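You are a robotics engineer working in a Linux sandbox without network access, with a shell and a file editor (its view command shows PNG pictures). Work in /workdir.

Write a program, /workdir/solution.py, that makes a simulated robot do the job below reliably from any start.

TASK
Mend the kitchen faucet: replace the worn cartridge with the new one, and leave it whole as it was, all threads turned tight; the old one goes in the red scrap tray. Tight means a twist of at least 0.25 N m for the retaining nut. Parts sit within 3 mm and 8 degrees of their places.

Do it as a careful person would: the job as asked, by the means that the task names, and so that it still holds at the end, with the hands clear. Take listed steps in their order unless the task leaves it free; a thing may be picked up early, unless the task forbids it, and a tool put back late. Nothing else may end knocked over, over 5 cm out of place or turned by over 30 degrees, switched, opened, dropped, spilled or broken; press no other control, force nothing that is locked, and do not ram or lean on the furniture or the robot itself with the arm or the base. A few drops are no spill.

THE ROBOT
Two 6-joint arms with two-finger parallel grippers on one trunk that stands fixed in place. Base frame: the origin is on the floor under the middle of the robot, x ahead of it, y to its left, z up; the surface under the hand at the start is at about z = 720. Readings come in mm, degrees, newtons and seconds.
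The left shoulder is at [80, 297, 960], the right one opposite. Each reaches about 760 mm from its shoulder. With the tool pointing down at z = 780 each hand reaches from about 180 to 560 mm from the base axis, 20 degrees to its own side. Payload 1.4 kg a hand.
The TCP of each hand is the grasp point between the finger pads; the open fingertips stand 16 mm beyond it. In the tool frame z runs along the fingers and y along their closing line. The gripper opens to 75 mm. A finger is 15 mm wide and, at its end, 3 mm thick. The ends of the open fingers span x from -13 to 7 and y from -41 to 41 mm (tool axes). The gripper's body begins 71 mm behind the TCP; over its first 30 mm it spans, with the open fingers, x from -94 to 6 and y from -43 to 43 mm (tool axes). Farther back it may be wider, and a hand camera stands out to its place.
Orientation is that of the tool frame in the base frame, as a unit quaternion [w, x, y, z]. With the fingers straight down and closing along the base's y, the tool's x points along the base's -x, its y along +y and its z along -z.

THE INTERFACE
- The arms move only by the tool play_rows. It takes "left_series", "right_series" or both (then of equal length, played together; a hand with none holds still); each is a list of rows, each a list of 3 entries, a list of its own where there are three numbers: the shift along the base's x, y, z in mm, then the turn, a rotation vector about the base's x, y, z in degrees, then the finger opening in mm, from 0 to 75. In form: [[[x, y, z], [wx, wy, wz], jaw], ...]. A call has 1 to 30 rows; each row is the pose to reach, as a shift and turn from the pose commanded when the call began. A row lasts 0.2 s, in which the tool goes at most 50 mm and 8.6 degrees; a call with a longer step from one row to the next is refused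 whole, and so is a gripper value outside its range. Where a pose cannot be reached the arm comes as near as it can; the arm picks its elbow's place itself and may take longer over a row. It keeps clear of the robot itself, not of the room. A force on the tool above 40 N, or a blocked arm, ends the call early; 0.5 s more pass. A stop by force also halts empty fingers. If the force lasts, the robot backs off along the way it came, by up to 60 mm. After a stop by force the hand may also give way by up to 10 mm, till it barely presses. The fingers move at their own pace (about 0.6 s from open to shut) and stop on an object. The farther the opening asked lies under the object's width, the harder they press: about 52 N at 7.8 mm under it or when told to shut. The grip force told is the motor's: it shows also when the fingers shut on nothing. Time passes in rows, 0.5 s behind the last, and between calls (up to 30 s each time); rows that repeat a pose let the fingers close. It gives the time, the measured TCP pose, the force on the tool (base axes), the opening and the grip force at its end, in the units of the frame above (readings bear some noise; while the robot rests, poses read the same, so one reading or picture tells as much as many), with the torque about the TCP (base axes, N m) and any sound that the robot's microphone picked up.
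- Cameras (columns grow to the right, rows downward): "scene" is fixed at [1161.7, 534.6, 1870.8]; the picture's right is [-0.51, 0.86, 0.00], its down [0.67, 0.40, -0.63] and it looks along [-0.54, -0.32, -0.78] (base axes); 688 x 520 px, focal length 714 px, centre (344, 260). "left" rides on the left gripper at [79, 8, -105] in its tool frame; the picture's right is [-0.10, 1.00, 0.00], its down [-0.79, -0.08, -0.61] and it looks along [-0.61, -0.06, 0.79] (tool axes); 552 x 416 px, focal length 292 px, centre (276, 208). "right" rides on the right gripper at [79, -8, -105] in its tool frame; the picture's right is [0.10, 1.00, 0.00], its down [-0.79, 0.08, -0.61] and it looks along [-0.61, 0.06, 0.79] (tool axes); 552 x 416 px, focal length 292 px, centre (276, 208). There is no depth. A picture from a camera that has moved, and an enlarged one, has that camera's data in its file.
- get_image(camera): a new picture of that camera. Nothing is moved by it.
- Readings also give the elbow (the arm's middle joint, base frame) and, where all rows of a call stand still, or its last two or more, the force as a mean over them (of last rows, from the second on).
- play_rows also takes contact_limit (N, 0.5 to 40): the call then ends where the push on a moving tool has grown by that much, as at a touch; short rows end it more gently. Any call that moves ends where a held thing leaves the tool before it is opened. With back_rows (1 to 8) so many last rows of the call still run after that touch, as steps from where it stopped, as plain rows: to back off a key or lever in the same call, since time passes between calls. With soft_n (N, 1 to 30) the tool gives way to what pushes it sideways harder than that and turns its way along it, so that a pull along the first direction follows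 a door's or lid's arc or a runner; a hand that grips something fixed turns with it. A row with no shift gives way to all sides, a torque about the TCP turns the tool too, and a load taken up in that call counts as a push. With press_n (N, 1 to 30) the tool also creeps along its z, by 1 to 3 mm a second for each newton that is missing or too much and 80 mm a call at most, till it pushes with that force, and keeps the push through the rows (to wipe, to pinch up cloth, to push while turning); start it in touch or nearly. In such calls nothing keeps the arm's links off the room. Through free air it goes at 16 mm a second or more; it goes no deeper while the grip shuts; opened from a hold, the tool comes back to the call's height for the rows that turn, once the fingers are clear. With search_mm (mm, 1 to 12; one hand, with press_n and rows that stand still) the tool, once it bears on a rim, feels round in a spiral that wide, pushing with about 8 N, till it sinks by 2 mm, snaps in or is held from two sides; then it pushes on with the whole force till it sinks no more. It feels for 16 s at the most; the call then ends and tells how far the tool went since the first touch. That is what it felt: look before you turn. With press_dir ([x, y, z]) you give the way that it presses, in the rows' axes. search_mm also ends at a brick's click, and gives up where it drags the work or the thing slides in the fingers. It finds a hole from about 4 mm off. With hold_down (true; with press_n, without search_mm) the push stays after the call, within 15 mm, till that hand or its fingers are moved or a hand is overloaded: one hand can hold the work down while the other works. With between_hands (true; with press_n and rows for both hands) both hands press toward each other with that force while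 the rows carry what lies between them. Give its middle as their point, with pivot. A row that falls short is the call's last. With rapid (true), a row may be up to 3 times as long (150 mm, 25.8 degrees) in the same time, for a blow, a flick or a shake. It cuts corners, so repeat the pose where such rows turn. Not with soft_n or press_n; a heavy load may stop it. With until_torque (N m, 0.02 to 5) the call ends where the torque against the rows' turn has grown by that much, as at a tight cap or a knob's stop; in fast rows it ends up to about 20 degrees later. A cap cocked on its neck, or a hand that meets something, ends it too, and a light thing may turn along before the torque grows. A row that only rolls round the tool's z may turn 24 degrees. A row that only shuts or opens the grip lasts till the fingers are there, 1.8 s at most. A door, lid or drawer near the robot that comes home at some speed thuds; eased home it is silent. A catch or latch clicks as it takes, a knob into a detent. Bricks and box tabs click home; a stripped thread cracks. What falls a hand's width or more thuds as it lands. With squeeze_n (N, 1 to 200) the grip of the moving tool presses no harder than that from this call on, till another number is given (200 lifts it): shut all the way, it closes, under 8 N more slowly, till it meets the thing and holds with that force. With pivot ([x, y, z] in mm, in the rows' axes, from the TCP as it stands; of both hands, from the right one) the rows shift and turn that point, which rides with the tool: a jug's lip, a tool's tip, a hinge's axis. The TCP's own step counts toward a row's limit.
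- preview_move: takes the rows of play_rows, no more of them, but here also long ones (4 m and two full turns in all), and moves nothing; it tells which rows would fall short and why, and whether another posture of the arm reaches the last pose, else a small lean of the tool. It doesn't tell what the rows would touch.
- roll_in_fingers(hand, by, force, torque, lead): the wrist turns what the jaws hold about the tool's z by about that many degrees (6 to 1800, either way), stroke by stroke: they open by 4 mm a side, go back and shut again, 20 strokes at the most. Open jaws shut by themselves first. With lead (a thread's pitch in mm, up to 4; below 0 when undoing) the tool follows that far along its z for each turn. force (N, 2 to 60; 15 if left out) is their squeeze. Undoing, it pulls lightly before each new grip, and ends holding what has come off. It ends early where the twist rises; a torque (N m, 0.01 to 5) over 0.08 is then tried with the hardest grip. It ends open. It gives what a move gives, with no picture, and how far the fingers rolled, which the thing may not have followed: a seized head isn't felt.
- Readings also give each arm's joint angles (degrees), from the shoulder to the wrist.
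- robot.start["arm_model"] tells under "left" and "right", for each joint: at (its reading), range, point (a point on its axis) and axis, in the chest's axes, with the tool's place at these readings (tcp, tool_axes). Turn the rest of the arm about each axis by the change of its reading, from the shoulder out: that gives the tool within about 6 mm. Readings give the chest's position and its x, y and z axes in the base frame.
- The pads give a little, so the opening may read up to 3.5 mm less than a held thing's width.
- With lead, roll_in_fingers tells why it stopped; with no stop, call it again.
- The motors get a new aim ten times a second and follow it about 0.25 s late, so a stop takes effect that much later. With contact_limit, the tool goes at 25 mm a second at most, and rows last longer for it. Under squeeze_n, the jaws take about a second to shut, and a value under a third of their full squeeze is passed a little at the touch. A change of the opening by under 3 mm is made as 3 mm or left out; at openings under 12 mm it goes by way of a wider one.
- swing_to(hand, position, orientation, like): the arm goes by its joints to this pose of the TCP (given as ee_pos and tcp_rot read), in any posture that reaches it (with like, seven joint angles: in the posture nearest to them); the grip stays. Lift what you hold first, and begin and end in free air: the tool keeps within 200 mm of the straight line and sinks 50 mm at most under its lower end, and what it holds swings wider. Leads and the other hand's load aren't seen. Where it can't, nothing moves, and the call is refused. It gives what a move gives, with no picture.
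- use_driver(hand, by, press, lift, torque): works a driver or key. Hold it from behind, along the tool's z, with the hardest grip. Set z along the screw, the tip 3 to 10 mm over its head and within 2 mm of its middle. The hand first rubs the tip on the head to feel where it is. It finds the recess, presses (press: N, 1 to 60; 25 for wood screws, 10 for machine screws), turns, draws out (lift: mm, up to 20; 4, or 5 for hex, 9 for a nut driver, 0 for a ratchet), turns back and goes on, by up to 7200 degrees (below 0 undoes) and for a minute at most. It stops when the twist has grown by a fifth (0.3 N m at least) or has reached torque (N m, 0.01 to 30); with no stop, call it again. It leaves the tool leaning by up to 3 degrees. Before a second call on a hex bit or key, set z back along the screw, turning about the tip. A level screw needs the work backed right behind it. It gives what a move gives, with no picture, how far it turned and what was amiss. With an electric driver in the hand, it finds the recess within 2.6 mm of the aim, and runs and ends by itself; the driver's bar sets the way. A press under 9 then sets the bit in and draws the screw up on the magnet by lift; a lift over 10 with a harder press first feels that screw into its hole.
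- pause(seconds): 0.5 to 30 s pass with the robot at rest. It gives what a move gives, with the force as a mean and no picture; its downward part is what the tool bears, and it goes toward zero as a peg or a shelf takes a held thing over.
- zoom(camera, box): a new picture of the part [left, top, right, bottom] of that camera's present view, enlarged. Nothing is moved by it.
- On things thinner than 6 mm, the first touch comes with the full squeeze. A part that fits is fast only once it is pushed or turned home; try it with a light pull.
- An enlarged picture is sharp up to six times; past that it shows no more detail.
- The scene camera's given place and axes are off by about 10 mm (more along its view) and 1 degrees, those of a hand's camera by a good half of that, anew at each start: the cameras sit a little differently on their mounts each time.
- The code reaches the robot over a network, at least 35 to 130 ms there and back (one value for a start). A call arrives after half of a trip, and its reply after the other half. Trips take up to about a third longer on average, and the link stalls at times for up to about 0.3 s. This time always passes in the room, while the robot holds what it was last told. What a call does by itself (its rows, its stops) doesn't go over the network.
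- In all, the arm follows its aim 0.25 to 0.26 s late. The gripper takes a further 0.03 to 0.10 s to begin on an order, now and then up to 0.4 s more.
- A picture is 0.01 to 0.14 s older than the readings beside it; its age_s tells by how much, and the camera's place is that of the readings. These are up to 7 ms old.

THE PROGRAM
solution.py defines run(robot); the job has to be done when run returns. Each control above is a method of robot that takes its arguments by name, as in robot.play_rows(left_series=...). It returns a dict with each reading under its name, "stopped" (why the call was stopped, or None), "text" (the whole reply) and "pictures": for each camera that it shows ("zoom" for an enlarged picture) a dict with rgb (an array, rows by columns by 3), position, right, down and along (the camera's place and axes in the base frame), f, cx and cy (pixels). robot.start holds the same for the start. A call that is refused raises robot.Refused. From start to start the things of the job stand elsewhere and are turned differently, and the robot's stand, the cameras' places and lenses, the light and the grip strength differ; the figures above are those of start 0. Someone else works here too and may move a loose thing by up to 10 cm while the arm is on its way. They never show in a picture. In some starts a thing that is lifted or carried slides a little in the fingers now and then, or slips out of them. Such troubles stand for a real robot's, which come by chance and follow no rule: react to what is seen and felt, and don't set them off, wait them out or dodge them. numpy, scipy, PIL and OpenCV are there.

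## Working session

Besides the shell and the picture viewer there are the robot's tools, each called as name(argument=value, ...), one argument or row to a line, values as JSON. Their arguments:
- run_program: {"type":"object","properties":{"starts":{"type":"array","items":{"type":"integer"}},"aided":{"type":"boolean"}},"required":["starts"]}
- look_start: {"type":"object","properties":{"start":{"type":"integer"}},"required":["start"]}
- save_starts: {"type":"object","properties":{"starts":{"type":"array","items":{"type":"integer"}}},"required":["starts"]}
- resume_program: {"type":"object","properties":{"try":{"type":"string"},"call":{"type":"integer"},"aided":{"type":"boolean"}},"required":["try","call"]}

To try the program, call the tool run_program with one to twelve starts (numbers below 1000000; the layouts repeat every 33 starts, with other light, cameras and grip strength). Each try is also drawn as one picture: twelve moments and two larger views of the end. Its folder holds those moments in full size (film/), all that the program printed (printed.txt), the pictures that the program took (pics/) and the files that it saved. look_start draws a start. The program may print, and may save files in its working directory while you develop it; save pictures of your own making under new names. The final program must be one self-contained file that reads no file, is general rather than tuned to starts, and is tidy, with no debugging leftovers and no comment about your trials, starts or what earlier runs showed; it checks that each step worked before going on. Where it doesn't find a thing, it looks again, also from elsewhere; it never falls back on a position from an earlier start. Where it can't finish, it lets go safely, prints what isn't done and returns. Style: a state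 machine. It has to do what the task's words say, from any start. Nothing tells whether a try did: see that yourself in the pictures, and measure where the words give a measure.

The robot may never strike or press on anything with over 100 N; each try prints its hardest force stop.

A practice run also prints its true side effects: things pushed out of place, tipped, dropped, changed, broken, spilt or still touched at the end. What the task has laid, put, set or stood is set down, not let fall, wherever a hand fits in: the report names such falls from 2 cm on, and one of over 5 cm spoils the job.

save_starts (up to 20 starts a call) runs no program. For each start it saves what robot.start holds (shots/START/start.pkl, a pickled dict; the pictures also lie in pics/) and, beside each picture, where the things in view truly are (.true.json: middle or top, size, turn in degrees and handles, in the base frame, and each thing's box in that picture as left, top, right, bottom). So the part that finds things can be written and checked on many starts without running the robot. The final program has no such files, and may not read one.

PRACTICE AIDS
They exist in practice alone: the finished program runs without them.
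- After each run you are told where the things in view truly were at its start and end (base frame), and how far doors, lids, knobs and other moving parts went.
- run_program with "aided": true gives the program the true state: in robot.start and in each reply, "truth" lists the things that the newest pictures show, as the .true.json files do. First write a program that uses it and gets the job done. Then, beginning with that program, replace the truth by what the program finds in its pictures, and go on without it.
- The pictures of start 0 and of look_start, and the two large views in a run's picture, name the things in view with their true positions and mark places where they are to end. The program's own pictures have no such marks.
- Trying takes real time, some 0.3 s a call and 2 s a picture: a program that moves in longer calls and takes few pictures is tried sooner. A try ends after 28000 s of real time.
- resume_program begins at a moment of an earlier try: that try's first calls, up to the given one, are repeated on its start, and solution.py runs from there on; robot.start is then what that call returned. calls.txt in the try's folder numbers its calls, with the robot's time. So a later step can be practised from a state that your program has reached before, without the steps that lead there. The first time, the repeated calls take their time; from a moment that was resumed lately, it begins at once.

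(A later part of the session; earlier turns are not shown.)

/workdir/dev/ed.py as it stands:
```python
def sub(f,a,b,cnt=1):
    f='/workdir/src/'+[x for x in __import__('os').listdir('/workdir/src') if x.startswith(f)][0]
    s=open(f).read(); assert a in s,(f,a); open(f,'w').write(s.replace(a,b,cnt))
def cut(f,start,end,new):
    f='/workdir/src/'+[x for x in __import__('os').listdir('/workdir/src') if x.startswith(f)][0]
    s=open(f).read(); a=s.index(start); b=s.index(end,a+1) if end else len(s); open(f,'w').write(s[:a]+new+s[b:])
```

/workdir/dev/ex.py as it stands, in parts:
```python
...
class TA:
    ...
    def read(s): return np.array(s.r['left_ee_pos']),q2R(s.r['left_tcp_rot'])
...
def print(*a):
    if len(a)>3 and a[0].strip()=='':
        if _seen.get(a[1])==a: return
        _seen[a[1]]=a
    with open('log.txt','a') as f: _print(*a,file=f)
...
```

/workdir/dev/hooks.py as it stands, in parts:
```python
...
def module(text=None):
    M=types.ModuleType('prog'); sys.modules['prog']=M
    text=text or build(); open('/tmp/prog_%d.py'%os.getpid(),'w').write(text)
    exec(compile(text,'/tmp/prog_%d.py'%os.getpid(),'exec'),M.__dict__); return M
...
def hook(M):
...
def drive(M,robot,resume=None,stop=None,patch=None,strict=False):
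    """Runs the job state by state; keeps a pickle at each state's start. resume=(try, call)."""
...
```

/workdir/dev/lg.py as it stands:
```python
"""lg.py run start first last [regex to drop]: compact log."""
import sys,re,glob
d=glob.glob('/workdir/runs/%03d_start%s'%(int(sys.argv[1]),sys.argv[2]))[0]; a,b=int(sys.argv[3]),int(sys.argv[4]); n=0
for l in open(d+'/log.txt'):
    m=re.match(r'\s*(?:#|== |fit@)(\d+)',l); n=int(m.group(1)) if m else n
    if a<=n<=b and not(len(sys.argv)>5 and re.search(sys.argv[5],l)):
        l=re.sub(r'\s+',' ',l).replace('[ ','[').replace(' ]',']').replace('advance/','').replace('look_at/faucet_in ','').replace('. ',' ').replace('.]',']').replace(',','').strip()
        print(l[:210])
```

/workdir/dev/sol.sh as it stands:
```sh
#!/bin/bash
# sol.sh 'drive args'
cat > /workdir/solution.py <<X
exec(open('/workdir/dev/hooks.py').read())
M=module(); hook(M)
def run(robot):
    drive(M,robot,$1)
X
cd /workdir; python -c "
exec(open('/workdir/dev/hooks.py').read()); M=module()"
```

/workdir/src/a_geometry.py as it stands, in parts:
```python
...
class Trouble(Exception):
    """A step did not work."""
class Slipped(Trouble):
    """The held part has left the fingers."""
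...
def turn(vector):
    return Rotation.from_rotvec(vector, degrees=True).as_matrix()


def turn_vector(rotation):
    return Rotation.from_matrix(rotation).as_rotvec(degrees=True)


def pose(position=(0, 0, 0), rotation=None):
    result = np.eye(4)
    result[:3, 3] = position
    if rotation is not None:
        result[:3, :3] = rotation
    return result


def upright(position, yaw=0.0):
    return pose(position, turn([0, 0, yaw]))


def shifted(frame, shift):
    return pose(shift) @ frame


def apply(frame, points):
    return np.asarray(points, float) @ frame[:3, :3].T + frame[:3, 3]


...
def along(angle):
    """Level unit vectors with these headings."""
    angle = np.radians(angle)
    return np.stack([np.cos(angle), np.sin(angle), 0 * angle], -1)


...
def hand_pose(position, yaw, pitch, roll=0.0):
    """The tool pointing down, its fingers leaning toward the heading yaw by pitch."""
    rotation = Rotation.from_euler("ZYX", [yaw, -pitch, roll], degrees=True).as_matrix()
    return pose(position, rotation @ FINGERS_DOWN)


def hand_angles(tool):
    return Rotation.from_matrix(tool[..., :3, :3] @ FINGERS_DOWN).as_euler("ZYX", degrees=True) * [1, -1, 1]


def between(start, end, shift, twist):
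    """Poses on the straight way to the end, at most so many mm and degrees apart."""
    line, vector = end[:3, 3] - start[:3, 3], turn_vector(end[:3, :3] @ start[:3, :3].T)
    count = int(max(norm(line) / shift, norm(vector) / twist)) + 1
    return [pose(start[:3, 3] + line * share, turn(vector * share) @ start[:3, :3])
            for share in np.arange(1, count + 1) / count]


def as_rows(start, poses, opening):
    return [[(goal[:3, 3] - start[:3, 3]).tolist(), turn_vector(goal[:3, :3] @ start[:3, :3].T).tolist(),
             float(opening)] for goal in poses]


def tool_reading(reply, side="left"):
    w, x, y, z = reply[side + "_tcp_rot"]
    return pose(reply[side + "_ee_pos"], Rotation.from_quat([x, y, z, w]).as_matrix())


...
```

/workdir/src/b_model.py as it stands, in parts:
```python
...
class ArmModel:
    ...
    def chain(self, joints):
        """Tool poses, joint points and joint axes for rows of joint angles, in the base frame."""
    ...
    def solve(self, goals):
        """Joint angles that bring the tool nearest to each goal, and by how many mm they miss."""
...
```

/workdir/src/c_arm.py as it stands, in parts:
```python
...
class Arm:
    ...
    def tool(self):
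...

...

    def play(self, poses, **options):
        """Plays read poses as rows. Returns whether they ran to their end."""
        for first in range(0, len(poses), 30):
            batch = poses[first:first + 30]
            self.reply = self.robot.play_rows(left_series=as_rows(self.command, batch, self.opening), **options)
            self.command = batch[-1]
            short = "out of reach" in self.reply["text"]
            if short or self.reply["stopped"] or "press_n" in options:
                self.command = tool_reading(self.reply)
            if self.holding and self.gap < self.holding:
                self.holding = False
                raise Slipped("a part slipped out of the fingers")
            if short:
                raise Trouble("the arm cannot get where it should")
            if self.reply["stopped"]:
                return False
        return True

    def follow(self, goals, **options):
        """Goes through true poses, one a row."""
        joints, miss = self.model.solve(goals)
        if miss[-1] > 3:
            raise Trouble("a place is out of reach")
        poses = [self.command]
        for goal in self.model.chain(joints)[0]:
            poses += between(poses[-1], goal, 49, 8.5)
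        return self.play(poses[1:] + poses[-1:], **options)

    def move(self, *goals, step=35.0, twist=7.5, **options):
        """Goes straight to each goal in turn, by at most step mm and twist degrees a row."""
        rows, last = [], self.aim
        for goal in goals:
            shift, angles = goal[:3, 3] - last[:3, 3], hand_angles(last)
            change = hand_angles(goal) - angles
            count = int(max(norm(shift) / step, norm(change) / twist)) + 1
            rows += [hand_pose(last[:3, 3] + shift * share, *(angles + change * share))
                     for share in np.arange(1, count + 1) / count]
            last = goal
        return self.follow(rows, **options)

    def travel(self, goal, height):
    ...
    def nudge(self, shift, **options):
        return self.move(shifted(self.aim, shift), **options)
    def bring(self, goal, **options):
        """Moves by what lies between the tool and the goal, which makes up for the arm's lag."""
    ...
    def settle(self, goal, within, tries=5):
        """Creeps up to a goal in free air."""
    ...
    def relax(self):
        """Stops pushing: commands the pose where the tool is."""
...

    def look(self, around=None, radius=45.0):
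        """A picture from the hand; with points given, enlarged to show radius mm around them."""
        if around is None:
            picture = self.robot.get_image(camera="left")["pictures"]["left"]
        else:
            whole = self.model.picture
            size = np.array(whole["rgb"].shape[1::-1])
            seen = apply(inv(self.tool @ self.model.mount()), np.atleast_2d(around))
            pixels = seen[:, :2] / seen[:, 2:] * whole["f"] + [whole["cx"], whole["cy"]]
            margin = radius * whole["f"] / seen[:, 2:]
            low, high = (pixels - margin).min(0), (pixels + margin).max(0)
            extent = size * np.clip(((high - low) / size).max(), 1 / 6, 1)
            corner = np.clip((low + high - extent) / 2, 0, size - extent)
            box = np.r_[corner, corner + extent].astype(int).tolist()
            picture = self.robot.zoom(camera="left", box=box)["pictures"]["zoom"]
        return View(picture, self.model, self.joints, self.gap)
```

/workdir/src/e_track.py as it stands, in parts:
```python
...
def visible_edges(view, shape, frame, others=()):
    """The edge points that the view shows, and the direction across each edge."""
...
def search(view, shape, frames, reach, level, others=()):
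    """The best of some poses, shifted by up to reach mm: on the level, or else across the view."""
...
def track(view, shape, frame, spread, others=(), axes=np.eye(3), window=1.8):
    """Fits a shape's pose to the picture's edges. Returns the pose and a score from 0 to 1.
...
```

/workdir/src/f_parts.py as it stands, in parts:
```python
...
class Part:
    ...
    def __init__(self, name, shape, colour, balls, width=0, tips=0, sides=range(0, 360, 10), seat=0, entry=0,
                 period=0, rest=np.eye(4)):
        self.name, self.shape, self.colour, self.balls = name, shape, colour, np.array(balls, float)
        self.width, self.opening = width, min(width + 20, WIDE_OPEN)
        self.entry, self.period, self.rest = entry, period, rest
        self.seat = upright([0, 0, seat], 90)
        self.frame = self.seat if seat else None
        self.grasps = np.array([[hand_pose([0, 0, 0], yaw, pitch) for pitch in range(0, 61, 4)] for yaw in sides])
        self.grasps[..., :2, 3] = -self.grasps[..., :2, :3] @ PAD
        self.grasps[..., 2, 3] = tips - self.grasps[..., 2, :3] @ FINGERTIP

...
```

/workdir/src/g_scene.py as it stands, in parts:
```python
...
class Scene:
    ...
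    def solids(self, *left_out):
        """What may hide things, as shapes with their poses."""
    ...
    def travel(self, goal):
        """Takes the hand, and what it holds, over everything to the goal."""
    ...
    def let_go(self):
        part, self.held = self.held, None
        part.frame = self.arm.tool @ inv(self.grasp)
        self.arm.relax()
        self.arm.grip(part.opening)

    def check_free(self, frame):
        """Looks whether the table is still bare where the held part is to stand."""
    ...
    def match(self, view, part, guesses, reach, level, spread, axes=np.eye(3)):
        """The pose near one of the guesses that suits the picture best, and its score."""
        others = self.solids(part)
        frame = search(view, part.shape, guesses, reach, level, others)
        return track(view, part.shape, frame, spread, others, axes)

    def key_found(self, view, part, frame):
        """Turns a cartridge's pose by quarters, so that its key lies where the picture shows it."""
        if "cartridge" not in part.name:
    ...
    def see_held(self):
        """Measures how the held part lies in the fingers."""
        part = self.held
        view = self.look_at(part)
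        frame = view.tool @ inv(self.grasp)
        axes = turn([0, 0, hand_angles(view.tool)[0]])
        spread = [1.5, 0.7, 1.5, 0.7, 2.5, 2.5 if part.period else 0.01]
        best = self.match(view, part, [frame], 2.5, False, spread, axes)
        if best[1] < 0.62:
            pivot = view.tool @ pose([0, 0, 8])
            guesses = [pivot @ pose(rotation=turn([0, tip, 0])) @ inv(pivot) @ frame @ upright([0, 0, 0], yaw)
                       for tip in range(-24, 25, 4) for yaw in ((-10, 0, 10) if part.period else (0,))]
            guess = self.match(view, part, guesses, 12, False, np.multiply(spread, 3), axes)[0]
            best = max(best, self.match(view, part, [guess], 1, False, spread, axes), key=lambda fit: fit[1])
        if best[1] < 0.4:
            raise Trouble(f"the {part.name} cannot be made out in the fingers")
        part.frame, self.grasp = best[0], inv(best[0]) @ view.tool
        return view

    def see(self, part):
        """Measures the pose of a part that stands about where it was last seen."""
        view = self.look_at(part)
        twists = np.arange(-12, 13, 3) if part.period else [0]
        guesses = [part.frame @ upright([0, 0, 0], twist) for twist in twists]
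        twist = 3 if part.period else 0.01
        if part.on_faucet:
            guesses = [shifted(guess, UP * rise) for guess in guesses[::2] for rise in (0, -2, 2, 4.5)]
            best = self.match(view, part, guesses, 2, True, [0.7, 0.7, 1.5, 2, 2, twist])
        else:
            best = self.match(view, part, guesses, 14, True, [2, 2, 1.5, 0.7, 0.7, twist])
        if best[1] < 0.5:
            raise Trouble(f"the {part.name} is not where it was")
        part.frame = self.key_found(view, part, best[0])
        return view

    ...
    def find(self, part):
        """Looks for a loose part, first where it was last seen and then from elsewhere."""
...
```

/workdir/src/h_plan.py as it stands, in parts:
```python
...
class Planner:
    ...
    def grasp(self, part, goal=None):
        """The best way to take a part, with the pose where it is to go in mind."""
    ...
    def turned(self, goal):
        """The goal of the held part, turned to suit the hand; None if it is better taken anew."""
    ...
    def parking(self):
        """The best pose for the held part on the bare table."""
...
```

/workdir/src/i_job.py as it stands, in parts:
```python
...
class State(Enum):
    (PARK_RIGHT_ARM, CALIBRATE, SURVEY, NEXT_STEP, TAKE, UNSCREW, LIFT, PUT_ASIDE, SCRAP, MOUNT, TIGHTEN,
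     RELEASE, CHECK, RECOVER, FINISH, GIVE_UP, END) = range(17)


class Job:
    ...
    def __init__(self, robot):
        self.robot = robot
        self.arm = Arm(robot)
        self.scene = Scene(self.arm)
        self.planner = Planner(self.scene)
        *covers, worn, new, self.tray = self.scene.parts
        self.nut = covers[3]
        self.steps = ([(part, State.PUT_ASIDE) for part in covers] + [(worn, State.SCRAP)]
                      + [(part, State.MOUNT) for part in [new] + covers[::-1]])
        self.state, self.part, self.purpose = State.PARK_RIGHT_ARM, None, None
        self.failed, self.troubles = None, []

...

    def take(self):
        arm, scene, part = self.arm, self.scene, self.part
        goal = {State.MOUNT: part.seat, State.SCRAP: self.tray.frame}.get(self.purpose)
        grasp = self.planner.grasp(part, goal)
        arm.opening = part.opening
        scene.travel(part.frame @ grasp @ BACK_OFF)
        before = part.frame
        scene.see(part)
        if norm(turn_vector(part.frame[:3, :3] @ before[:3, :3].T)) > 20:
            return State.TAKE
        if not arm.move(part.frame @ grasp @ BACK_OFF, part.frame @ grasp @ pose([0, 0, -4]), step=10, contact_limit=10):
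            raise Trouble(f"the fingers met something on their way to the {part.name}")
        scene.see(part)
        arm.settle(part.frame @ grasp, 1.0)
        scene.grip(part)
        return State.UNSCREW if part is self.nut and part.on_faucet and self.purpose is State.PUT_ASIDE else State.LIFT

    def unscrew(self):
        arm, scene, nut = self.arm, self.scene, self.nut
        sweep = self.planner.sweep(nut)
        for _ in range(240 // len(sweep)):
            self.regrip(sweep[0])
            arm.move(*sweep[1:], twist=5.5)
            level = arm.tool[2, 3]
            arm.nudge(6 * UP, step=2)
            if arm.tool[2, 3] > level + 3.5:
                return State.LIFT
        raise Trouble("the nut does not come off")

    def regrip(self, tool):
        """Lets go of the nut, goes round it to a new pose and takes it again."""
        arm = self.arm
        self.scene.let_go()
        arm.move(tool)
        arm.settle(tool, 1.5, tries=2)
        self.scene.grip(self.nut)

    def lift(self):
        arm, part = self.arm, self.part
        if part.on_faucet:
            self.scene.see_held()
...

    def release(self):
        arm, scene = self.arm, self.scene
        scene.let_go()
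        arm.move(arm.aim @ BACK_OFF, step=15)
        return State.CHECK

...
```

```bash
cd /workdir; cat > dev/ins.py <<'E'
def trials(job,names,offs,force=3,depth=None):
    arm,scene,part=job.arm,job.scene,job.part; m=arm.model
    goal=job.planner.turned(part.seat); peg='cartridge' in part.name
    def at(h,off=(0,0,0),tilt=0):
        side=along(hand_angles(goal@scene.grasp)[0]-90)
        return pose(np.add(off,[0,0,h]),turn(tilt*side)@goal[:3,:3])@scene.grasp
    scene.travel(at((part.entry if peg else 140)+12)); scene.see_held()
    arm.settle(at((part.entry if peg else 140)+8),1.5,tries=2)
    u=-along(hand_angles(goal@scene.grasp)[0])*(1 if peg else -1)
    def press(goals,n,**o):
        # rows relative to the present aim
        base=goals[0]; A=arm.aim
        G=[pose(g[:3,3]-base[:3,3]+A[:3,3],g[:3,:3]@base[:3,:3].T@A[:3,:3]) for g in goals]
        C=arm.command; Rw=(C[:3,:3]@A[:3,:3].T)
        P=[pose(C[:3,3]+g[:3,3]-A[:3,3],g[:3,:3]@A[:3,:3].T@C[:3,:3]) for g in G]
        arm.play(P,press_n=n,press_dir=[0,0,-1],**o)
    for name in names:
        for off in offs:
            tilt=6 if name=='T' else 0; o=np.array(off)-(2.5*u if name=='T' else 0)
            arm.bring(at(part.entry+9,o,tilt),step=5); scene.see_held()
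            arm.bring(at(part.entry+3.5,o,tilt),step=2)
            scene.see_held(); p0=part.frame[:3,3]-(o-off); t0=arm.reply['t']
            h=part.entry
            if name=='W': press([at(h)]*3+[at(h,min(2.5,.4*i)*along(40.*i)) for i in range(1,24)]+[at(h)]*4,force)
            if name=='T': press([at(h,0*u,6)]*4+[at(h,s*u,6) for s in np.linspace(0,5,7)]+[at(h,5*u,t) for t in np.linspace(6,0,9)]+[at(h,s*u) for s in (4,3,2.5,2.5,2.5,2.5,2.5,2.5,2.5,2.5)],force)
            if name=='S': press([at(h)]*3,force+2,search_mm=4)
            F=arm.force; dt=arm.reply['t']-t0; txt=arm.reply['stopped']
            scene.see_held(); f=part.frame
            print(name,'from',p0.round(1),'to',f[:3,3].round(1),Rotation.from_matrix(f[:3,:3]).as_euler('ZYX',degrees=True).round(1),'F',F,'dt %.1f'%dt,'grasp',scene.grasp[:3,3].round(1),hand_angles(scene.grasp).round(1),txt or '')
            arm.nudge(UP*(part.entry+8-f[2,3]),step=4)
E
cat > solution.py <<'E'
exec(open('/workdir/dev/hooks.py').read())
M=module(); hook(M); globals().update({k:v for k,v in vars(M).items() if not k.startswith('__') and k!='run'})
exec(open('/workdir/dev/ins.py').read())
def run(robot):
    job=drive(M,robot,resume=('021_start0',245),stop=lambda j:True)
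    trials(job,'WTS',[1.7*along(a*1.) for a in range(0,360,72)])
E
```

```text
(no output)
```

resume_program(
  try="021_start0",
  call=245,
)

```text
start 0: the program ran to its end; ended at 703 s after 108 calls; force stops 0; side effects: fc cartridge is still touched; picture: runs/023_start0/film.png
truly, at the start (base frame, mm): new cartridge middle [425.0, 233.0, 760.0], turned 15.0 degrees; dome cover middle [480.0, 120.0, 817.0], turned 180.0 degrees; lever handle middle [480.0, 156.0, 857.0], turned 180.0 degrees; red scrap tray top [330.0, -30.0, 724.0], turned 177.0 degrees; scrap tray middle [330.0, -30.0, 737.0], turned 177.0 degrees; faucet leaflet middle [632.0, -142.0, 853.0], turned 173.0 degrees
truly, at the end (base frame, mm): new cartridge middle [478.0, 123.0, 852.0], turned -177.0 degrees; nylon ring middle [260.0, 74.0, 724.0], turned 80.0 degrees; retaining nut middle [290.0, 169.0, 732.0], turned -55.0 degrees; limit ring middle [513.0, 262.0, 724.0], turned -160.0 degrees; dome cover middle [338.0, 248.0, 742.0], turned -180.0 degrees; lever handle middle [596.0, 204.0, 730.0], turned -162.0 degrees; worn cartridge middle [331.0, -32.0, 764.0], turned 140.0 degrees; scrap tray middle [330.0, -30.0, 737.0], turned 177.0 degrees; short edge trim middle [707.0, 125.0, 740.0], turned -90.0 degrees; faucet leaflet middle [632.0, -142.0, 853.0], turned 173.0 degrees; long edge trim middle [759.0, 125.0, 740.0], turned -90.0 degrees; tee spacer middle [815.0, 115.0, 745.0], turned 180.0 degrees; tee spacer middle [815.0, 170.0, 745.0], turned 180.0 degrees; tee spacer middle [815.0, 225.0, 745.0], turned 180.0 degrees; corner block middle [843.0, 45.0, 740.0], turned -90.0 degrees; tee spacer middle [870.0, 115.0, 745.0], turned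 180.0 degrees
W from [ 1.2  0.9 89.4] to [ 0.5  0.3 59.8] [89.7 -0.   0.1] F [-0.5  0.2  3.6] dt 7.1 grasp [-0.8  0.7 55.4] [-32.4  12.5  -0.2] 
W from [-1.2  1.3 92.4] to [ 0.3  0.3 59.8] [89.8  0.4 -0.3] F [-1.8  0.2  3.1] dt 7.2 grasp [-0.8  0.7 55.3] [-32.4  12.6  -0. ] 
W from [-1.3  2.  95.6] to [-0.2  0.6 75. ] [90.2  0.  -0.2] F [ 0.2  0.6 -0.8] dt 7.1 grasp [-0.8  0.8 55.4] [-32.3  12.5   0. ] 
W from [-1.3 -1.  95.5] to [ 0.4  0.  60. ] [89.6 -0.5 -0.7] F [0.2 0.5 4.2] dt 7.1 grasp [-0.8  0.7 55.3] [-32.1  12.5  -0.1] 
W from [-0.3 -3.3 96.1] to [-0.6 -2.6 87.6] [90.3  0.8  0.1] F [0.2 0.1 3.9] dt 7.1 grasp [-0.9  0.8 55.5] [-32.4  12.6  -0.1] 
T from [ 1.5  0.7 95. ] to [ 0.5  0.2 63.8] [90.7 -0.7 -0.1] F [-0.2 -0.1 -0.6] dt 7.0 grasp [-0.7  0.7 55.3] [-32.2  12.5  -0.1] 
T from [ 0.7  2.  92.8] to [ 0.5  0.3 68.1] [90.3 -0.2 -0.2] F [-0.6 -0.8  0.1] dt 7.1 grasp [-0.8  0.7 55.4] [-32.   12.5  -0.1] 
T from [-1.   1.8 95.4] to [-0.   0.4 63.5] [90.3 -0.3 -0.8] F [-1.3  0.  -0.3] dt 7.1 grasp [-0.6  0.7 55.2] [-32.   12.4   0. ] 
T from [-2.3  1.4 92.4] to [ 0.   0.2 60.1] [90.5 -0.4 -0.7] F [ 1.  -0.4  3.4] dt 7.1 grasp [-0.7  0.7 55.3] [-32.1  12.6  -0. ] 
T from [-0.5 -0.8 93.8] to [ 0.4 -0.5 59.9] [90.5 -0.3 -0.2] F [ 0.8 -0.4  4.3] dt 7.1 grasp [-0.8  0.7 55.3] [-31.8  12.6  -0.1] 
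S from [-0.1  0.9 91.7] to [ 0.1  0.3 59.9] [88.6  0.4  0.4] F [ 0.4 -0.3  8.8] dt 21.1 grasp [-0.7  0.7 55.3] [-32.1  12.6  -0.1] 
S from [-0.7  4.  93.3] to [ 0.4  0.5 60.4] [89.7 -2.2 -1. ] F [ 0.3 -1.1  3. ] dt 13.6 grasp [-0.9  0.8 55.4] [-32.   12.6  -0.1] stopped in row 3 (left hand): it sank and bears again, or is held from two sides; the commanded pose is now the measured one
S from [-1.6  1.9 96.1] to [ 0.3 -0.1 60.3] [89.8  1.6 -1. ] F [ 2.3 -1.3  6.2] dt 21.3 grasp [-0.7  0.7 55.3] [-32.1  12.6  -0.1] 
S from [-3.7  0.1 91.4] to [-0.1  0.1 60.3] [89.8 -1.4  0.7] F [ 0.6 -0.5  0.9] dt 17.5 grasp [-0.8  0.7 55.3] [-32.   12.6  -0.2] stopped in row 3 (left hand): it sank and bears again, or is held from two sides; the commanded pose is now the measured one
S from [ 1.  -2.3 95.1] to [ 0.5  0.2 60.4] [90.   0.8 -1.7] F [-1.  -0.1  1.9] dt 15.3 grasp [-0.7  0.7 55.2] [-31.7  12.7  -0.1] stopped in row 3 (left hand): it sank and bears again, or is held from two sides; the commanded pose is now the measured one
```

```bash
cd /workdir; python dev/lg.py 23 0 250 300 'fit@' | cut -c1-200 | head -32; cat > solution.py <<'E'
exec(open('/workdir/dev/hooks.py').read())
M=module(); hook(M); globals().update({k:v for k,v in vars(M).items() if not k.startswith('__') and k!='run'})
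exec(open('/workdir/dev/ins.py').read())
def run(robot):
    job=drive(M,robot,resume=('021_start0',295),stop=lambda j:True)
    trials(job,'TW',[1.7*along(a*1.) for a in range(0,360,60)])
E
```

```text
#251 454s p [1 -0.2 144.7] [57.6 12.7 0.1] e [1 0.5 -0.6] F [1.8 -0.6 -1.6] Mz 0.0 gap 22.7
#253 461s p [-0.4 -0.9 113.7] [57.5 12.4 -0] e [-0 0.1 -31.3] F [-0.5 0.2 3.6] Mz 0.01 gap 22.7
#255 464s p [1.4 -1.2 146.4] [57.4 12.5 -0] e [1.4 -0.5 -4.6] F [0.2 -0.1 -0.9] Mz -0.02 gap 22.7
#256 465s p [-0.2 -0.2 151.9] [57.4 12.5 -0.2] e [1.4 -1.4 -5.1] F [1.4 -1.6 -1.6] Mz 0.04 gap 22.7
#258 467s p [-1.3 1 147.3] [57.6 12.5 0.2] e [0.5 -1 -4.9] F [0.8 -0.4 -0.3] Mz -0.04 gap 22.6
#260 474s p [-1.2 -1.2 113.7] [57.5 12.3 -0.4] e [1.2 -2.1 -38.7] F [-1.8 0.2 3.1] Mz 0.04 gap 22.6
#262 478s p [-0.1 0.6 146.4] [57.5 12.6 -0.1] e [0.6 1 -4.4] F [0.0 0.4 -1.4] Mz 0.0 gap 22.6
#263 479s p [-2.3 0.6 153.2] [57.6 12.7 -0.4] e [0.4 1.4 -3.6] F [1.4 -0.3 0.1] Mz 0.0 gap 22.6
#265 481s p [-2.6 -0 149.7] [57.8 12.6 -0.3] e [-0.2 1.2 -0.7] F [-0.8 -0.2 0.0] Mz 0.0 gap 22.6
#267 488s p [-1 -0.3 130.2] [58.1 12.4 -0.1] e [1.5 0.7 -21.3] F [0.2 0.6 -0.8] Mz 0.0 gap 22.6
#269 490s p [-2.5 0.4 147.5] [57.9 12.5 0.2] e [-1.6 1 -3.6] F [1.0 -0.1 -1.2] Mz 0.02 gap 22.6
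#270 492s p [-1.7 -0.6 152.6] [57.7 12.6 -0.1] e [-1.2 2.2 -3.3] F [2.0 0.1 -1.0] Mz -0.01 gap 22.6
#272 494s p [-2.3 -2.2 149.7] [57.6 12.5 -0] e [-1.5 1.7 -0.4] F [0.4 -1.0 -0.3] Mz -0.01 gap 22.6
#274 501s p [-0.9 -1.8 114.5] [57.8 13 -0.4] e [-0 1.8 -36.5] F [0.2 0.5 4.2] Mz 0.0 gap 22.6
#276 504s p [-0.2 -1.4 145.5] [57.5 13.2 -0.2] e [0.4 0.4 -5.1] F [0.3 -1.0 -1.5] Mz 0.01 gap 22.6
#277 505s p [-0.5 -2.2 153.1] [57.5 12.7 -0.2] e [0 0.7 -4.4] F [-0.7 0.0 0.0] Mz -0.02 gap 22.6
#279 507s p [-0.7 -2.8 150] [57.9 12.1 -0.3] e [-0.5 0.4 -1.2] F [0.0 -0.1 0.7] Mz 0.01 gap 22.6
#281 514s p [-1.8 -4.3 142] [57.9 12 -0.3] e [-1.2 0.3 -10.1] F [0.2 0.1 3.9] Mz -0.03 gap 22.6
#283 516s p [-0.4 -3.5 146.8] [58 11.9 -0.4] e [0.7 -0.4 -4.3] F [1.7 -0.1 -0.7] Mz -0.01 gap 22.6
#284 517s p [-1.5 -3.4 150.8] [57.7 18.4 -0.1] e [0 0 -5.6] F [0.8 -0.9 -0.2] Mz -0.04 gap 22.6
#286 519s p [-0.8 -3.2 148.7] [58.2 18.5 -0.1] e [0 0.4 -3.3] F [-0.7 1.2 -0.9] Mz -0.04 gap 22.6
#288 526s p [0.7 -0 118] [58.7 13.1 0.1] e [0.1 1 -34.7] F [-0.2 -0.1 -0.6] Mz 0.04 gap 22.6
#290 529s p [-0.2 -2.2 147.3] [58.3 13 0.2] e [-0.2 -0.4 -3.6] F [-0.3 -0.6 -2.4] Mz -0.03 gap 22.6
#291 530s p [-1.9 -1.7 152.4] [57.4 17.8 0.1] e [-0.1 -0.1 -3.1] F [2.2 -0.9 -1.0] Mz 0.02 gap 22.6
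#293 532s p [-1.9 -2.2 146.8] [57.9 18.3 -0.1] e [-0.1 -0.4 -2.6] F [0.7 -0.8 -0.1] Mz -0.02 gap 22.6
#295 539s p [0.4 0.9 122.2] [58.5 12.7 -0] e [0.4 -0.5 -27.8] F [-0.6 -0.8 0.1] Mz 0.03 gap 22.6
#297 542s p [-0.3 -1 146.6] [58.3 12.6 -0] e [-0.3 -0.1 -4.2] F [-1.0 0.7 -1.2] Mz 0.02 gap 22.6
#298 543s p [-4.5 -1.8 152.3] [57.5 18.1 -0] e [-0.9 0.8 -3.9] F [2.1 -0.5 -0.7] Mz -0.01 gap 22.6
#300 545s p [-3.6 -2.3 149.3] [58.3 18.6 -0.2] e [-0.7 1 -0.9] F [0.2 0.9 0.3] Mz -0.04 gap 22.6
```

resume_program(
  try="021_start0",
  call=295,
)

```text
start 0: the program ran to its end; ended at 672 s after 87 calls; force stops 0; side effects: fc washer is still touched; picture: runs/024_start0/film.png
truly, at the start (base frame, mm): new cartridge middle [425.0, 233.0, 760.0], turned 15.0 degrees; dome cover middle [480.0, 120.0, 817.0], turned 180.0 degrees; lever handle middle [480.0, 156.0, 857.0], turned 180.0 degrees; red scrap tray top [330.0, -30.0, 724.0], turned 177.0 degrees; scrap tray middle [330.0, -30.0, 737.0], turned 177.0 degrees; faucet leaflet middle [632.0, -142.0, 853.0], turned 173.0 degrees
truly, at the end (base frame, mm): new cartridge middle [480.0, 121.0, 820.0], turned 177.0 degrees; nylon ring middle [480.0, 116.0, 844.0], turned 177.0 degrees; retaining nut middle [290.0, 169.0, 732.0], turned -55.0 degrees; limit ring middle [513.0, 262.0, 724.0], turned -160.0 degrees; dome cover middle [338.0, 248.0, 742.0], turned -180.0 degrees; lever handle middle [596.0, 204.0, 730.0], turned -162.0 degrees; worn cartridge middle [331.0, -32.0, 764.0], turned 140.0 degrees; scrap tray middle [330.0, -30.0, 737.0], turned 177.0 degrees; short edge trim middle [707.0, 125.0, 740.0], turned -90.0 degrees; faucet leaflet middle [632.0, -142.0,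 853.0], turned 173.0 degrees; long edge trim middle [759.0, 125.0, 740.0], turned -90.0 degrees; tee spacer middle [815.0, 115.0, 745.0], turned 180.0 degrees; tee spacer middle [815.0, 170.0, 745.0], turned 180.0 degrees; tee spacer middle [815.0, 225.0, 745.0], turned 180.0 degrees; corner block middle [843.0, 45.0, 740.0], turned -90.0 degrees; tee spacer middle [870.0, 115.0, 745.0], turned 180.0 degrees
T from [  1.4   1.4 119. ] to [ 1.6  0.1 93.2] [90.2  0.4 -0.1] F [ 2.4 -0.3  3. ] dt 7.2 grasp [ 0.1 -0.4 18.9] [-110.     7.5   -0. ] 
T from [  1.4   1.7 122.2] to [ 1.5 -0.3 93. ] [90.   0.1 -0. ] F [ 2.2 -0.9  3. ] dt 7.2 grasp [ 0.1 -0.5 18.9] [-110.     7.3    0. ] 
T from [ -0.6   1.7 121.6] to [-0.5  0.5 93.4] [89.8  0.2 -0.7] F [ 1.4 -1.3  5.8] dt 7.1 grasp [ 0.1 -0.5 18.9] [-110.     7.1    0.1] 
T from [ -1.7   1.2 121.8] to [-0.7  0.3 93.3] [90.  -0.2 -0.3] F [ 1.7 -0.1  3.7] dt 7.2 grasp [ 0.1 -0.5 18.9] [-110.     7.1    0. ] 
T from [ -0.7  -2.4 122.3] to [  0.4  -2.6 116.1] [89.9 -0.3 -0.7] F [-1.8  0.5  0.7] dt 7.2 grasp [-0.1 -0.9 18.2] [-110.     6.7   -0.1] 
T from [ -0.9  -2.5 119.5] to [ 1.2 -0.6 93.4] [90.1  0.2 -0.1] F [ 1.2 -0.9  2.3] dt 7.2 grasp [ 0.1 -0.5 18.9] [-110.     7.3   -0.1] 
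W from [  1.2  -0.8 122.6] to [ 1.8  0.1 93. ] [90.1  0.3  0.2] F [1.1 0.5 6.7] dt 7.2 grasp [ 0.  -0.5 18.9] [-110.     7.     0.1] 
W from [  0.6   0.6 121.5] to [ 1.6 -0.4 93.2] [89.9  0.1 -0.3] F [-2.9  0.7  1. ] dt 7.2 grasp [-0.  -0.6 18.8] [-110.     6.7    0.1] 
W from [ -1.    1.4 123.3] to [ 0.1  0.8 93.3] [90.1  0.1 -0.2] F [ 0.4 -0.9  4.2] dt 7.2 grasp [-0.1 -0.8 18.6] [-110.     6.4    0.2] 
W from [ -1.3  -0.7 123.7] to [ 0.4 -0.6 93.3] [90.3 -0.4 -0.5] F [0.5 0.3 3.8] dt 7.2 grasp [-0.  -0.6 18.9] [-110.     6.5    0.2] 
W from [ -1.5  -1.4 122.5] to [-0.2 -1.2 93.8] [89.8  0.4 -1. ] F [1.7 0.  5. ] dt 7.2 grasp [-0.3 -1.1 18.1] [-110.     5.8    0.3] 
W from [ -1.2  -2.  118.7] to [ -0.   -3.5 116. ] [90.   0.3 -0.2] F [ 2.3 -2.   7.9] dt 7.2 grasp [-0.2 -1.1 18.1] [-110.     6.     0.1]
```

```bash
cd /workdir; python - <<'E'
exec(open('dev/ed.py').read())
cut('c','    def play(self, poses','    def look(self','''    def play(self, poses, **options):
        """Plays read poses as rows. Returns whether they ran to their end."""
        for first in range(0, len(poses), 30):
            batch = poses[first:first + 30]
            self.reply = self.robot.play_rows(left_series=as_rows(self.command, batch, self.opening), **options)
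            self.command, reading = batch[-1], tool_reading(self.reply)
            short = "out of reach" in self.reply["text"]
            if self.reply["stopped"]:
                self.command = reading
            elif "press_n" in options:
                self.command = shifted(self.command, UP * ((reading - self.command)[2, 3] - 2 - options["press_n"] / 3))
            if self.holding and self.gap < self.holding:
                self.holding = False
                raise Slipped("a part slipped out of the fingers")
            if short:
                raise Trouble("the arm cannot get where it should")
            if self.reply["stopped"]:
                return False
        return True

    def follow(self, goals, **options):
        """Goes through true poses, one a row."""
        joints, miss = self.model.solve(goals)
        if miss[-1] > 3:
            raise Trouble("a place is out of reach")
        poses = [self.command]
        for goal in self.model.chain(joints)[0]:
            poses += between(poses[-1], goal, 49, 8.5)
        return self.play(poses[1:], **options)

    def move(self, *goals, step=35.0, twist=7.5, **options):
        """Goes straight to each goal in turn, by at most step mm and twist degrees a row."""
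        rows, last = [], self.aim
        for goal in goals:
            shift, angles = goal[:3, 3] - last[:3, 3], hand_angles(last)
            change = hand_angles(goal) - angles
            count = int(max(norm(shift) / step, norm(change) / twist)) + 1
            rows += [hand_pose(last[:3, 3] + shift * share, *(angles + change * share))
                     for share in np.arange(1, count + 1) / count]
            last = goal
        return self.follow(rows + [last], **options)

    def allow_for_lag(self, share):
        """Takes a share of the tool's lag as lasting, so that the next moves make up for it."""
        lag = tool_reading(self.reply) @ inv(self.command)
        place = self.command[:3, 3] + share * (apply(lag, self.command[:3, 3]) - self.command[:3, 3])
        self.command = pose(place, turn(share * turn_vector(lag[:3, :3])) @ self.command[:3, :3])

    def travel(self, goal, height):
        """Goes to a goal by way of a height that is clear of everything."""
        over = [shifted(end, UP * max(0.0, height - end[2, 3])) for end in (self.aim, goal)]
        if not self.move(*over, goal):
            raise Trouble("the hand met something on its way")
        self.allow_for_lag(0.4)

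    def nudge(self, shift, **options):
        return self.move(shifted(self.aim, shift), **options)

    def settle(self, goal, within, tries=3):
        """Creeps up to a goal in free air."""
        for _ in range(tries):
            if norm((goal - self.tool)[:3, 3]) < within:
                break
            if norm((goal - self.aim)[:3, 3]) < within + 1:
                self.allow_for_lag(0.6)
            if not self.move(goal, step=5):
                raise Trouble("the hand met something")

    def press(self, goals, force):
        """Goes through the poses while the tool sinks as far as a push of this force takes it."""
        level = UP * (self.aim - goals[0])[2, 3]
        return self.follow(shifted(np.array(goals), level), press_n=force, press_dir=[0, 0, -1])

    def grip(self, opening):
        self.opening, self.holding = opening, False
        self.play([self.command] * 4)

''')
sub('g','''        self.arm.relax()
''','''        self.arm.play([shifted(self.arm.command, UP * (tool_reading(self.arm.reply) - self.arm.command)[2, 3])])
''')
sub('g','''        others = self.solids(part)
        frame = search(view, part.shape, guesses, reach, level, others)
        return track(view, part.shape, frame, spread, others, axes)
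''','''        others = self.solids(part)
        frame = search(view, part.shape, guesses, reach, level, others)
        frame, score = track(view, part.shape, frame, spread, others, axes)
        shown, expected = (len(visible_edges(view, part.shape, at, others)[0]) for at in (frame, guesses[0]))
        return frame, score * min(1.0, 1.2 * shown / max(expected, 1))
''')
sub('g','''for tip in range(-24, 25, 4) for yaw in ((-10, 0, 10) if part.period else (0,))]''','''for tip in sorted(range(-24, 25, 4), key=abs) for yaw in ((0, -10, 10) if part.period else (0,))]''')
sub('g','if best[1] < 0.62:','if best[1] < 0.55:')
sub('g','twists = np.arange(-12, 13, 3) if part.period else [0]','twists = sorted(range(-12, 13, 3), key=abs) if part.period else [0]')
sub('g','for guess in guesses[::2] for rise','for guess in guesses for rise')
cut('i','    def take(self):','    def release(self):','''    def take(self):
        arm, scene, part = self.arm, self.scene, self.part
        goal = {State.MOUNT: part.seat, State.SCRAP: self.tray.frame}.get(self.purpose)
        grasp, before = self.planner.grasp(part, goal), part.frame
        arm.opening = part.opening
        scene.travel(before @ grasp @ BACK_OFF)
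        scene.see(part)
        if norm(turn_vector(part.frame[:3, :3] @ before[:3, :3].T)) > 20:
            raise Trouble(f"the {part.name} is turned otherwise than it seemed")
        if not arm.move(part.frame @ grasp @ BACK_OFF, part.frame @ grasp @ pose([0, 0, -3]), step=10, contact_limit=12):
            raise Trouble(f"the fingers met something on their way to the {part.name}")
        scene.see(part)
        arm.settle(part.frame @ grasp, 1.2, tries=4)
        scene.grip(part)
        return State.UNSCREW if part is self.nut and part.on_faucet else State.LIFT

    def unscrew(self):
        arm = self.arm
        sweep = self.planner.sweep(self.nut)
        for _ in range(220 // len(sweep)):
            self.regrip(sweep[0])
            arm.move(*sweep[1:], twist=5.5)
            level = arm.tool[2, 3]
            arm.nudge(7 * UP, step=2)
            if arm.tool[2, 3] > level + 3.2:
                return State.LIFT
        raise Trouble("the nut does not come off")

    def regrip(self, tool):
        """Lets go of the nut, goes round it to a new pose and takes it again."""
        arm, scene, nut = self.arm, self.scene, self.nut
        scene.let_go()
        arm.move(tool)
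        arm.settle(tool, 2.0, tries=2)
        nut.frame = upright(nut.seat[:3, 3] + 3 * UP, hand_angles(arm.tool)[0])
        scene.grip(nut)

    def lift(self):
        arm, part = self.arm, self.part
        if part.on_faucet:
            if not arm.nudge((part.clear - (arm.aim @ inv(self.scene.grasp))[2, 3]) * UP, step=4):
                raise Trouble(f"the {part.name} does not come off")
        else:
            arm.nudge(25 * UP, step=8)
        self.scene.see_held()
        return self.purpose

    # ---- putting down

    def set_down(self, goal):
        arm, scene = self.arm, self.scene
        scene.see_held()
        arm.move(shifted(goal, 8 * UP) @ scene.grasp, step=8, contact_limit=12)
        for _ in range(3):
            arm.press([goal @ scene.grasp] * 15, 3)
            if (arm.tool - goal @ scene.grasp)[2, 3] < 3.5:
                return State.RELEASE
        raise Trouble(f"something is under the {scene.held.name}")

    def put_aside(self):
        goal = self.planner.parking()
        self.scene.travel(shifted(goal, 45 * UP) @ self.scene.grasp)
        self.scene.check_free(goal)
        return self.set_down(goal)

    def scrap(self):
        scene = self.scene
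        scene.find(self.tray)
        goal = self.planner.turned(shifted(self.tray.frame, TRAY_FLOOR * UP))
        if goal is None:
            return State.PUT_ASIDE
        scene.travel(shifted(goal, 55 * UP) @ scene.grasp)
        scene.see(self.tray)
        goal[:2, 3] = self.tray.frame[:2, 3]
        self.arm.move(shifted(goal, 50 * UP) @ scene.grasp)
        return self.set_down(goal)

    def mount(self):
        """Starts the part in its close fit: aslant, so that it finds the middle by itself."""
        arm, scene, part = self.arm, self.scene, self.part
        self.goal = self.planner.turned(part.seat)
        if self.goal is None:
            return State.PUT_ASIDE
        scene.travel(self.tool_at(part.clear))
        scene.see_held()
        arm.settle(self.tool_at(part.clear - 3), 1.5)
        way = along(hand_angles(arm.tool)[0]) * (-1 if "cartridge" in part.name else 1)
        for _ in range(5):
            start = self.tool_at(part.entry + 5, -2.5 * way, 6)
            arm.move(start, step=5, contact_limit=8)
            scene.see_held()
            arm.settle(self.tool_at(part.entry + 5, -2.5 * way, 6), 1.5, tries=2)
            slides = np.interp(range(30), [5, 12, 20, 23], [-2.5, 2.5, 2.5, 0])
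            slants = np.interp(range(30), [12, 20], [6, 0])
            arm.press([self.tool_at(part.entry, slide * way, slant) for slide, slant in zip(slides, slants)], 3)
            scene.see_held()
            if part.frame[2, 3] < part.entry - 2.5:
                return State.PUSH_HOME
            arm.move(self.tool_at(part.entry + 9))
        raise Trouble(f"the {part.name} does not go on")

    def tool_at(self, height, aside=0.0, slant=0.0, twist=0.0):
        """The tool's pose when the held part is so high over the faucet, and so far off."""
        lean = turn(slant * along(hand_angles(self.goal @ self.scene.grasp)[0] - 90))
        return pose(aside + height * UP, lean @ turn(twist * UP) @ self.goal[:3, :3]) @ self.scene.grasp

    def push_home(self):
        arm, scene, part = self.arm, self.scene, self.part
        home = part.seat[2, 3] + (6 if part is self.nut else 0)
        for force in (3, 4, 6, 9, 13, 18, 24):
            if part.frame[2, 3] < home + 1.5:
                return State.TIGHTEN if part is self.nut else State.RELEASE
            sizes = np.interp(range(30), [2, 8, 20, 25], [0, 1, 1, 0])
            arm.press([self.tool_at(part.frame[2, 3], 1.8 * size * along(40.0 * row), 0, 4 * size * np.sin(row / 2.5))
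                       for row, size in enumerate(sizes)], force)
            scene.see_held()
        raise Trouble(f"the {part.name} does not go home")

    def tighten(self):
        arm, scene, nut = self.arm, self.scene, self.nut
        sweep = self.planner.sweep(nut)[::-1]
        for _ in range(220 // len(sweep)):
            self.regrip(sweep[0])
            if not arm.move(*shifted(sweep[1:], -2.5 * UP), twist=3.4, until_torque=self.TIGHT):
                return State.RELEASE
        raise Trouble("the nut does not get tight")

''')
sub('i','''SCRAP, MOUNT, TIGHTEN,
     RELEASE, CHECK, RECOVER, FINISH, GIVE_UP, END) = range(17)''','''SCRAP, MOUNT, PUSH_HOME,
     TIGHTEN, RELEASE, CHECK, RECOVER, FINISH, GIVE_UP, END) = range(18)''')
sub('i','self.state, self.part, self.purpose = State.PARK_RIGHT_ARM, None, None','self.state, self.part, self.purpose, self.goal = State.PARK_RIGHT_ARM, None, None, None')
sub('f','''        self.entry, self.period, self.rest = entry, period, rest
''','''        self.entry, self.period, self.rest = entry, period, rest
        self.clear = (entry if "cartridge" in name else STEM_TOP) + 13
''')
E
dev/sol.sh "strict=True"
```

```text
(no output)
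```

run_program(
  starts=[0,11],
)

```text
start 0: the program ran to its end; ended at 719 s after 355 calls; force stops 0; side effects: none; picture: runs/025_start0/film.png
truly, at the start (base frame, mm): new cartridge middle [425.0, 233.0, 760.0], turned 15.0 degrees; dome cover middle [480.0, 120.0, 817.0], turned 180.0 degrees; lever handle middle [480.0, 156.0, 857.0], turned 180.0 degrees; red scrap tray top [330.0, -30.0, 724.0], turned 177.0 degrees; scrap tray middle [330.0, -30.0, 737.0], turned 177.0 degrees; faucet leaflet middle [632.0, -142.0, 853.0], turned 173.0 degrees
truly, at the end (base frame, mm): new cartridge middle [480.0, 121.0, 820.0], turned 178.0 degrees; retaining nut middle [480.0, 120.0, 813.0], turned -139.0 degrees; limit ring middle [480.0, 120.0, 830.0], turned 179.0 degrees; dome cover middle [579.0, 229.0, 742.0], turned -160.0 degrees; lever handle middle [278.0, 270.0, 733.0], turned 15.0 degrees; worn cartridge middle [331.0, -30.0, 764.0], turned 129.0 degrees; scrap tray middle [330.0, -30.0, 737.0], turned 177.0 degrees; short edge trim middle [707.0, 125.0, 740.0], turned -90.0 degrees; faucet leaflet middle [632.0, -142.0, 853.0], turned 173.0 degrees; long edge trim middle [759.0, 125.0, 740.0], turned -90.0 degrees; tee spacer middle [815.0, 115.0, 745.0], turned 180.0 degrees; tee spacer middle [815.0, 170.0, 745.0], turned 180.0 degrees; tee spacer middle [815.0, 225.0, 745.0], turned 180.0 degrees; corner block middle [843.0, 45.0, 740.0], turned -90.0 degrees; tee spacer middle [870.0, 115.0, 745.0], turned 180.0 degrees; tee spacer middle [870.0, 170.0, 745.0], turned 180.0 degrees
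TROUBLE at call 355 limit ring Trouble('the limit ring is not in its place')

start 11: the program ran to its end; ended at 88 s after 45 calls; force stops 0; side effects: none; picture: runs/025_start11/film.png
truly, at the start (base frame, mm): new cartridge middle [506.0, -81.0, 760.0], turned -58.0 degrees; dome cover middle [530.0, 70.0, 817.0], turned 180.0 degrees; lever handle middle [530.0, 106.0, 857.0], turned 180.0 degrees; red scrap tray top [380.0, -80.0, 724.0], turned 177.0 degrees; scrap tray middle [380.0, -80.0, 737.0], turned 177.0 degrees; faucet leaflet middle [693.0, -285.0, 853.0], turned -178.0 degrees
truly, at the end (base frame, mm): new cartridge middle [506.0, -81.0, 760.0], turned -58.0 degrees; dome cover middle [530.0, 70.0, 817.0], turned 180.0 degrees; lever handle middle [530.0, 106.0, 857.0], turned 180.0 degrees; red scrap tray top [380.0, -80.0, 724.0], turned 177.0 degrees; scrap tray middle [380.0, -80.0, 737.0], turned 177.0 degrees; short edge trim middle [757.0, 75.0, 740.0], turned -90.0 degrees
TROUBLE at call 45  Trouble('the scrap tray is nowhere to be seen')
```

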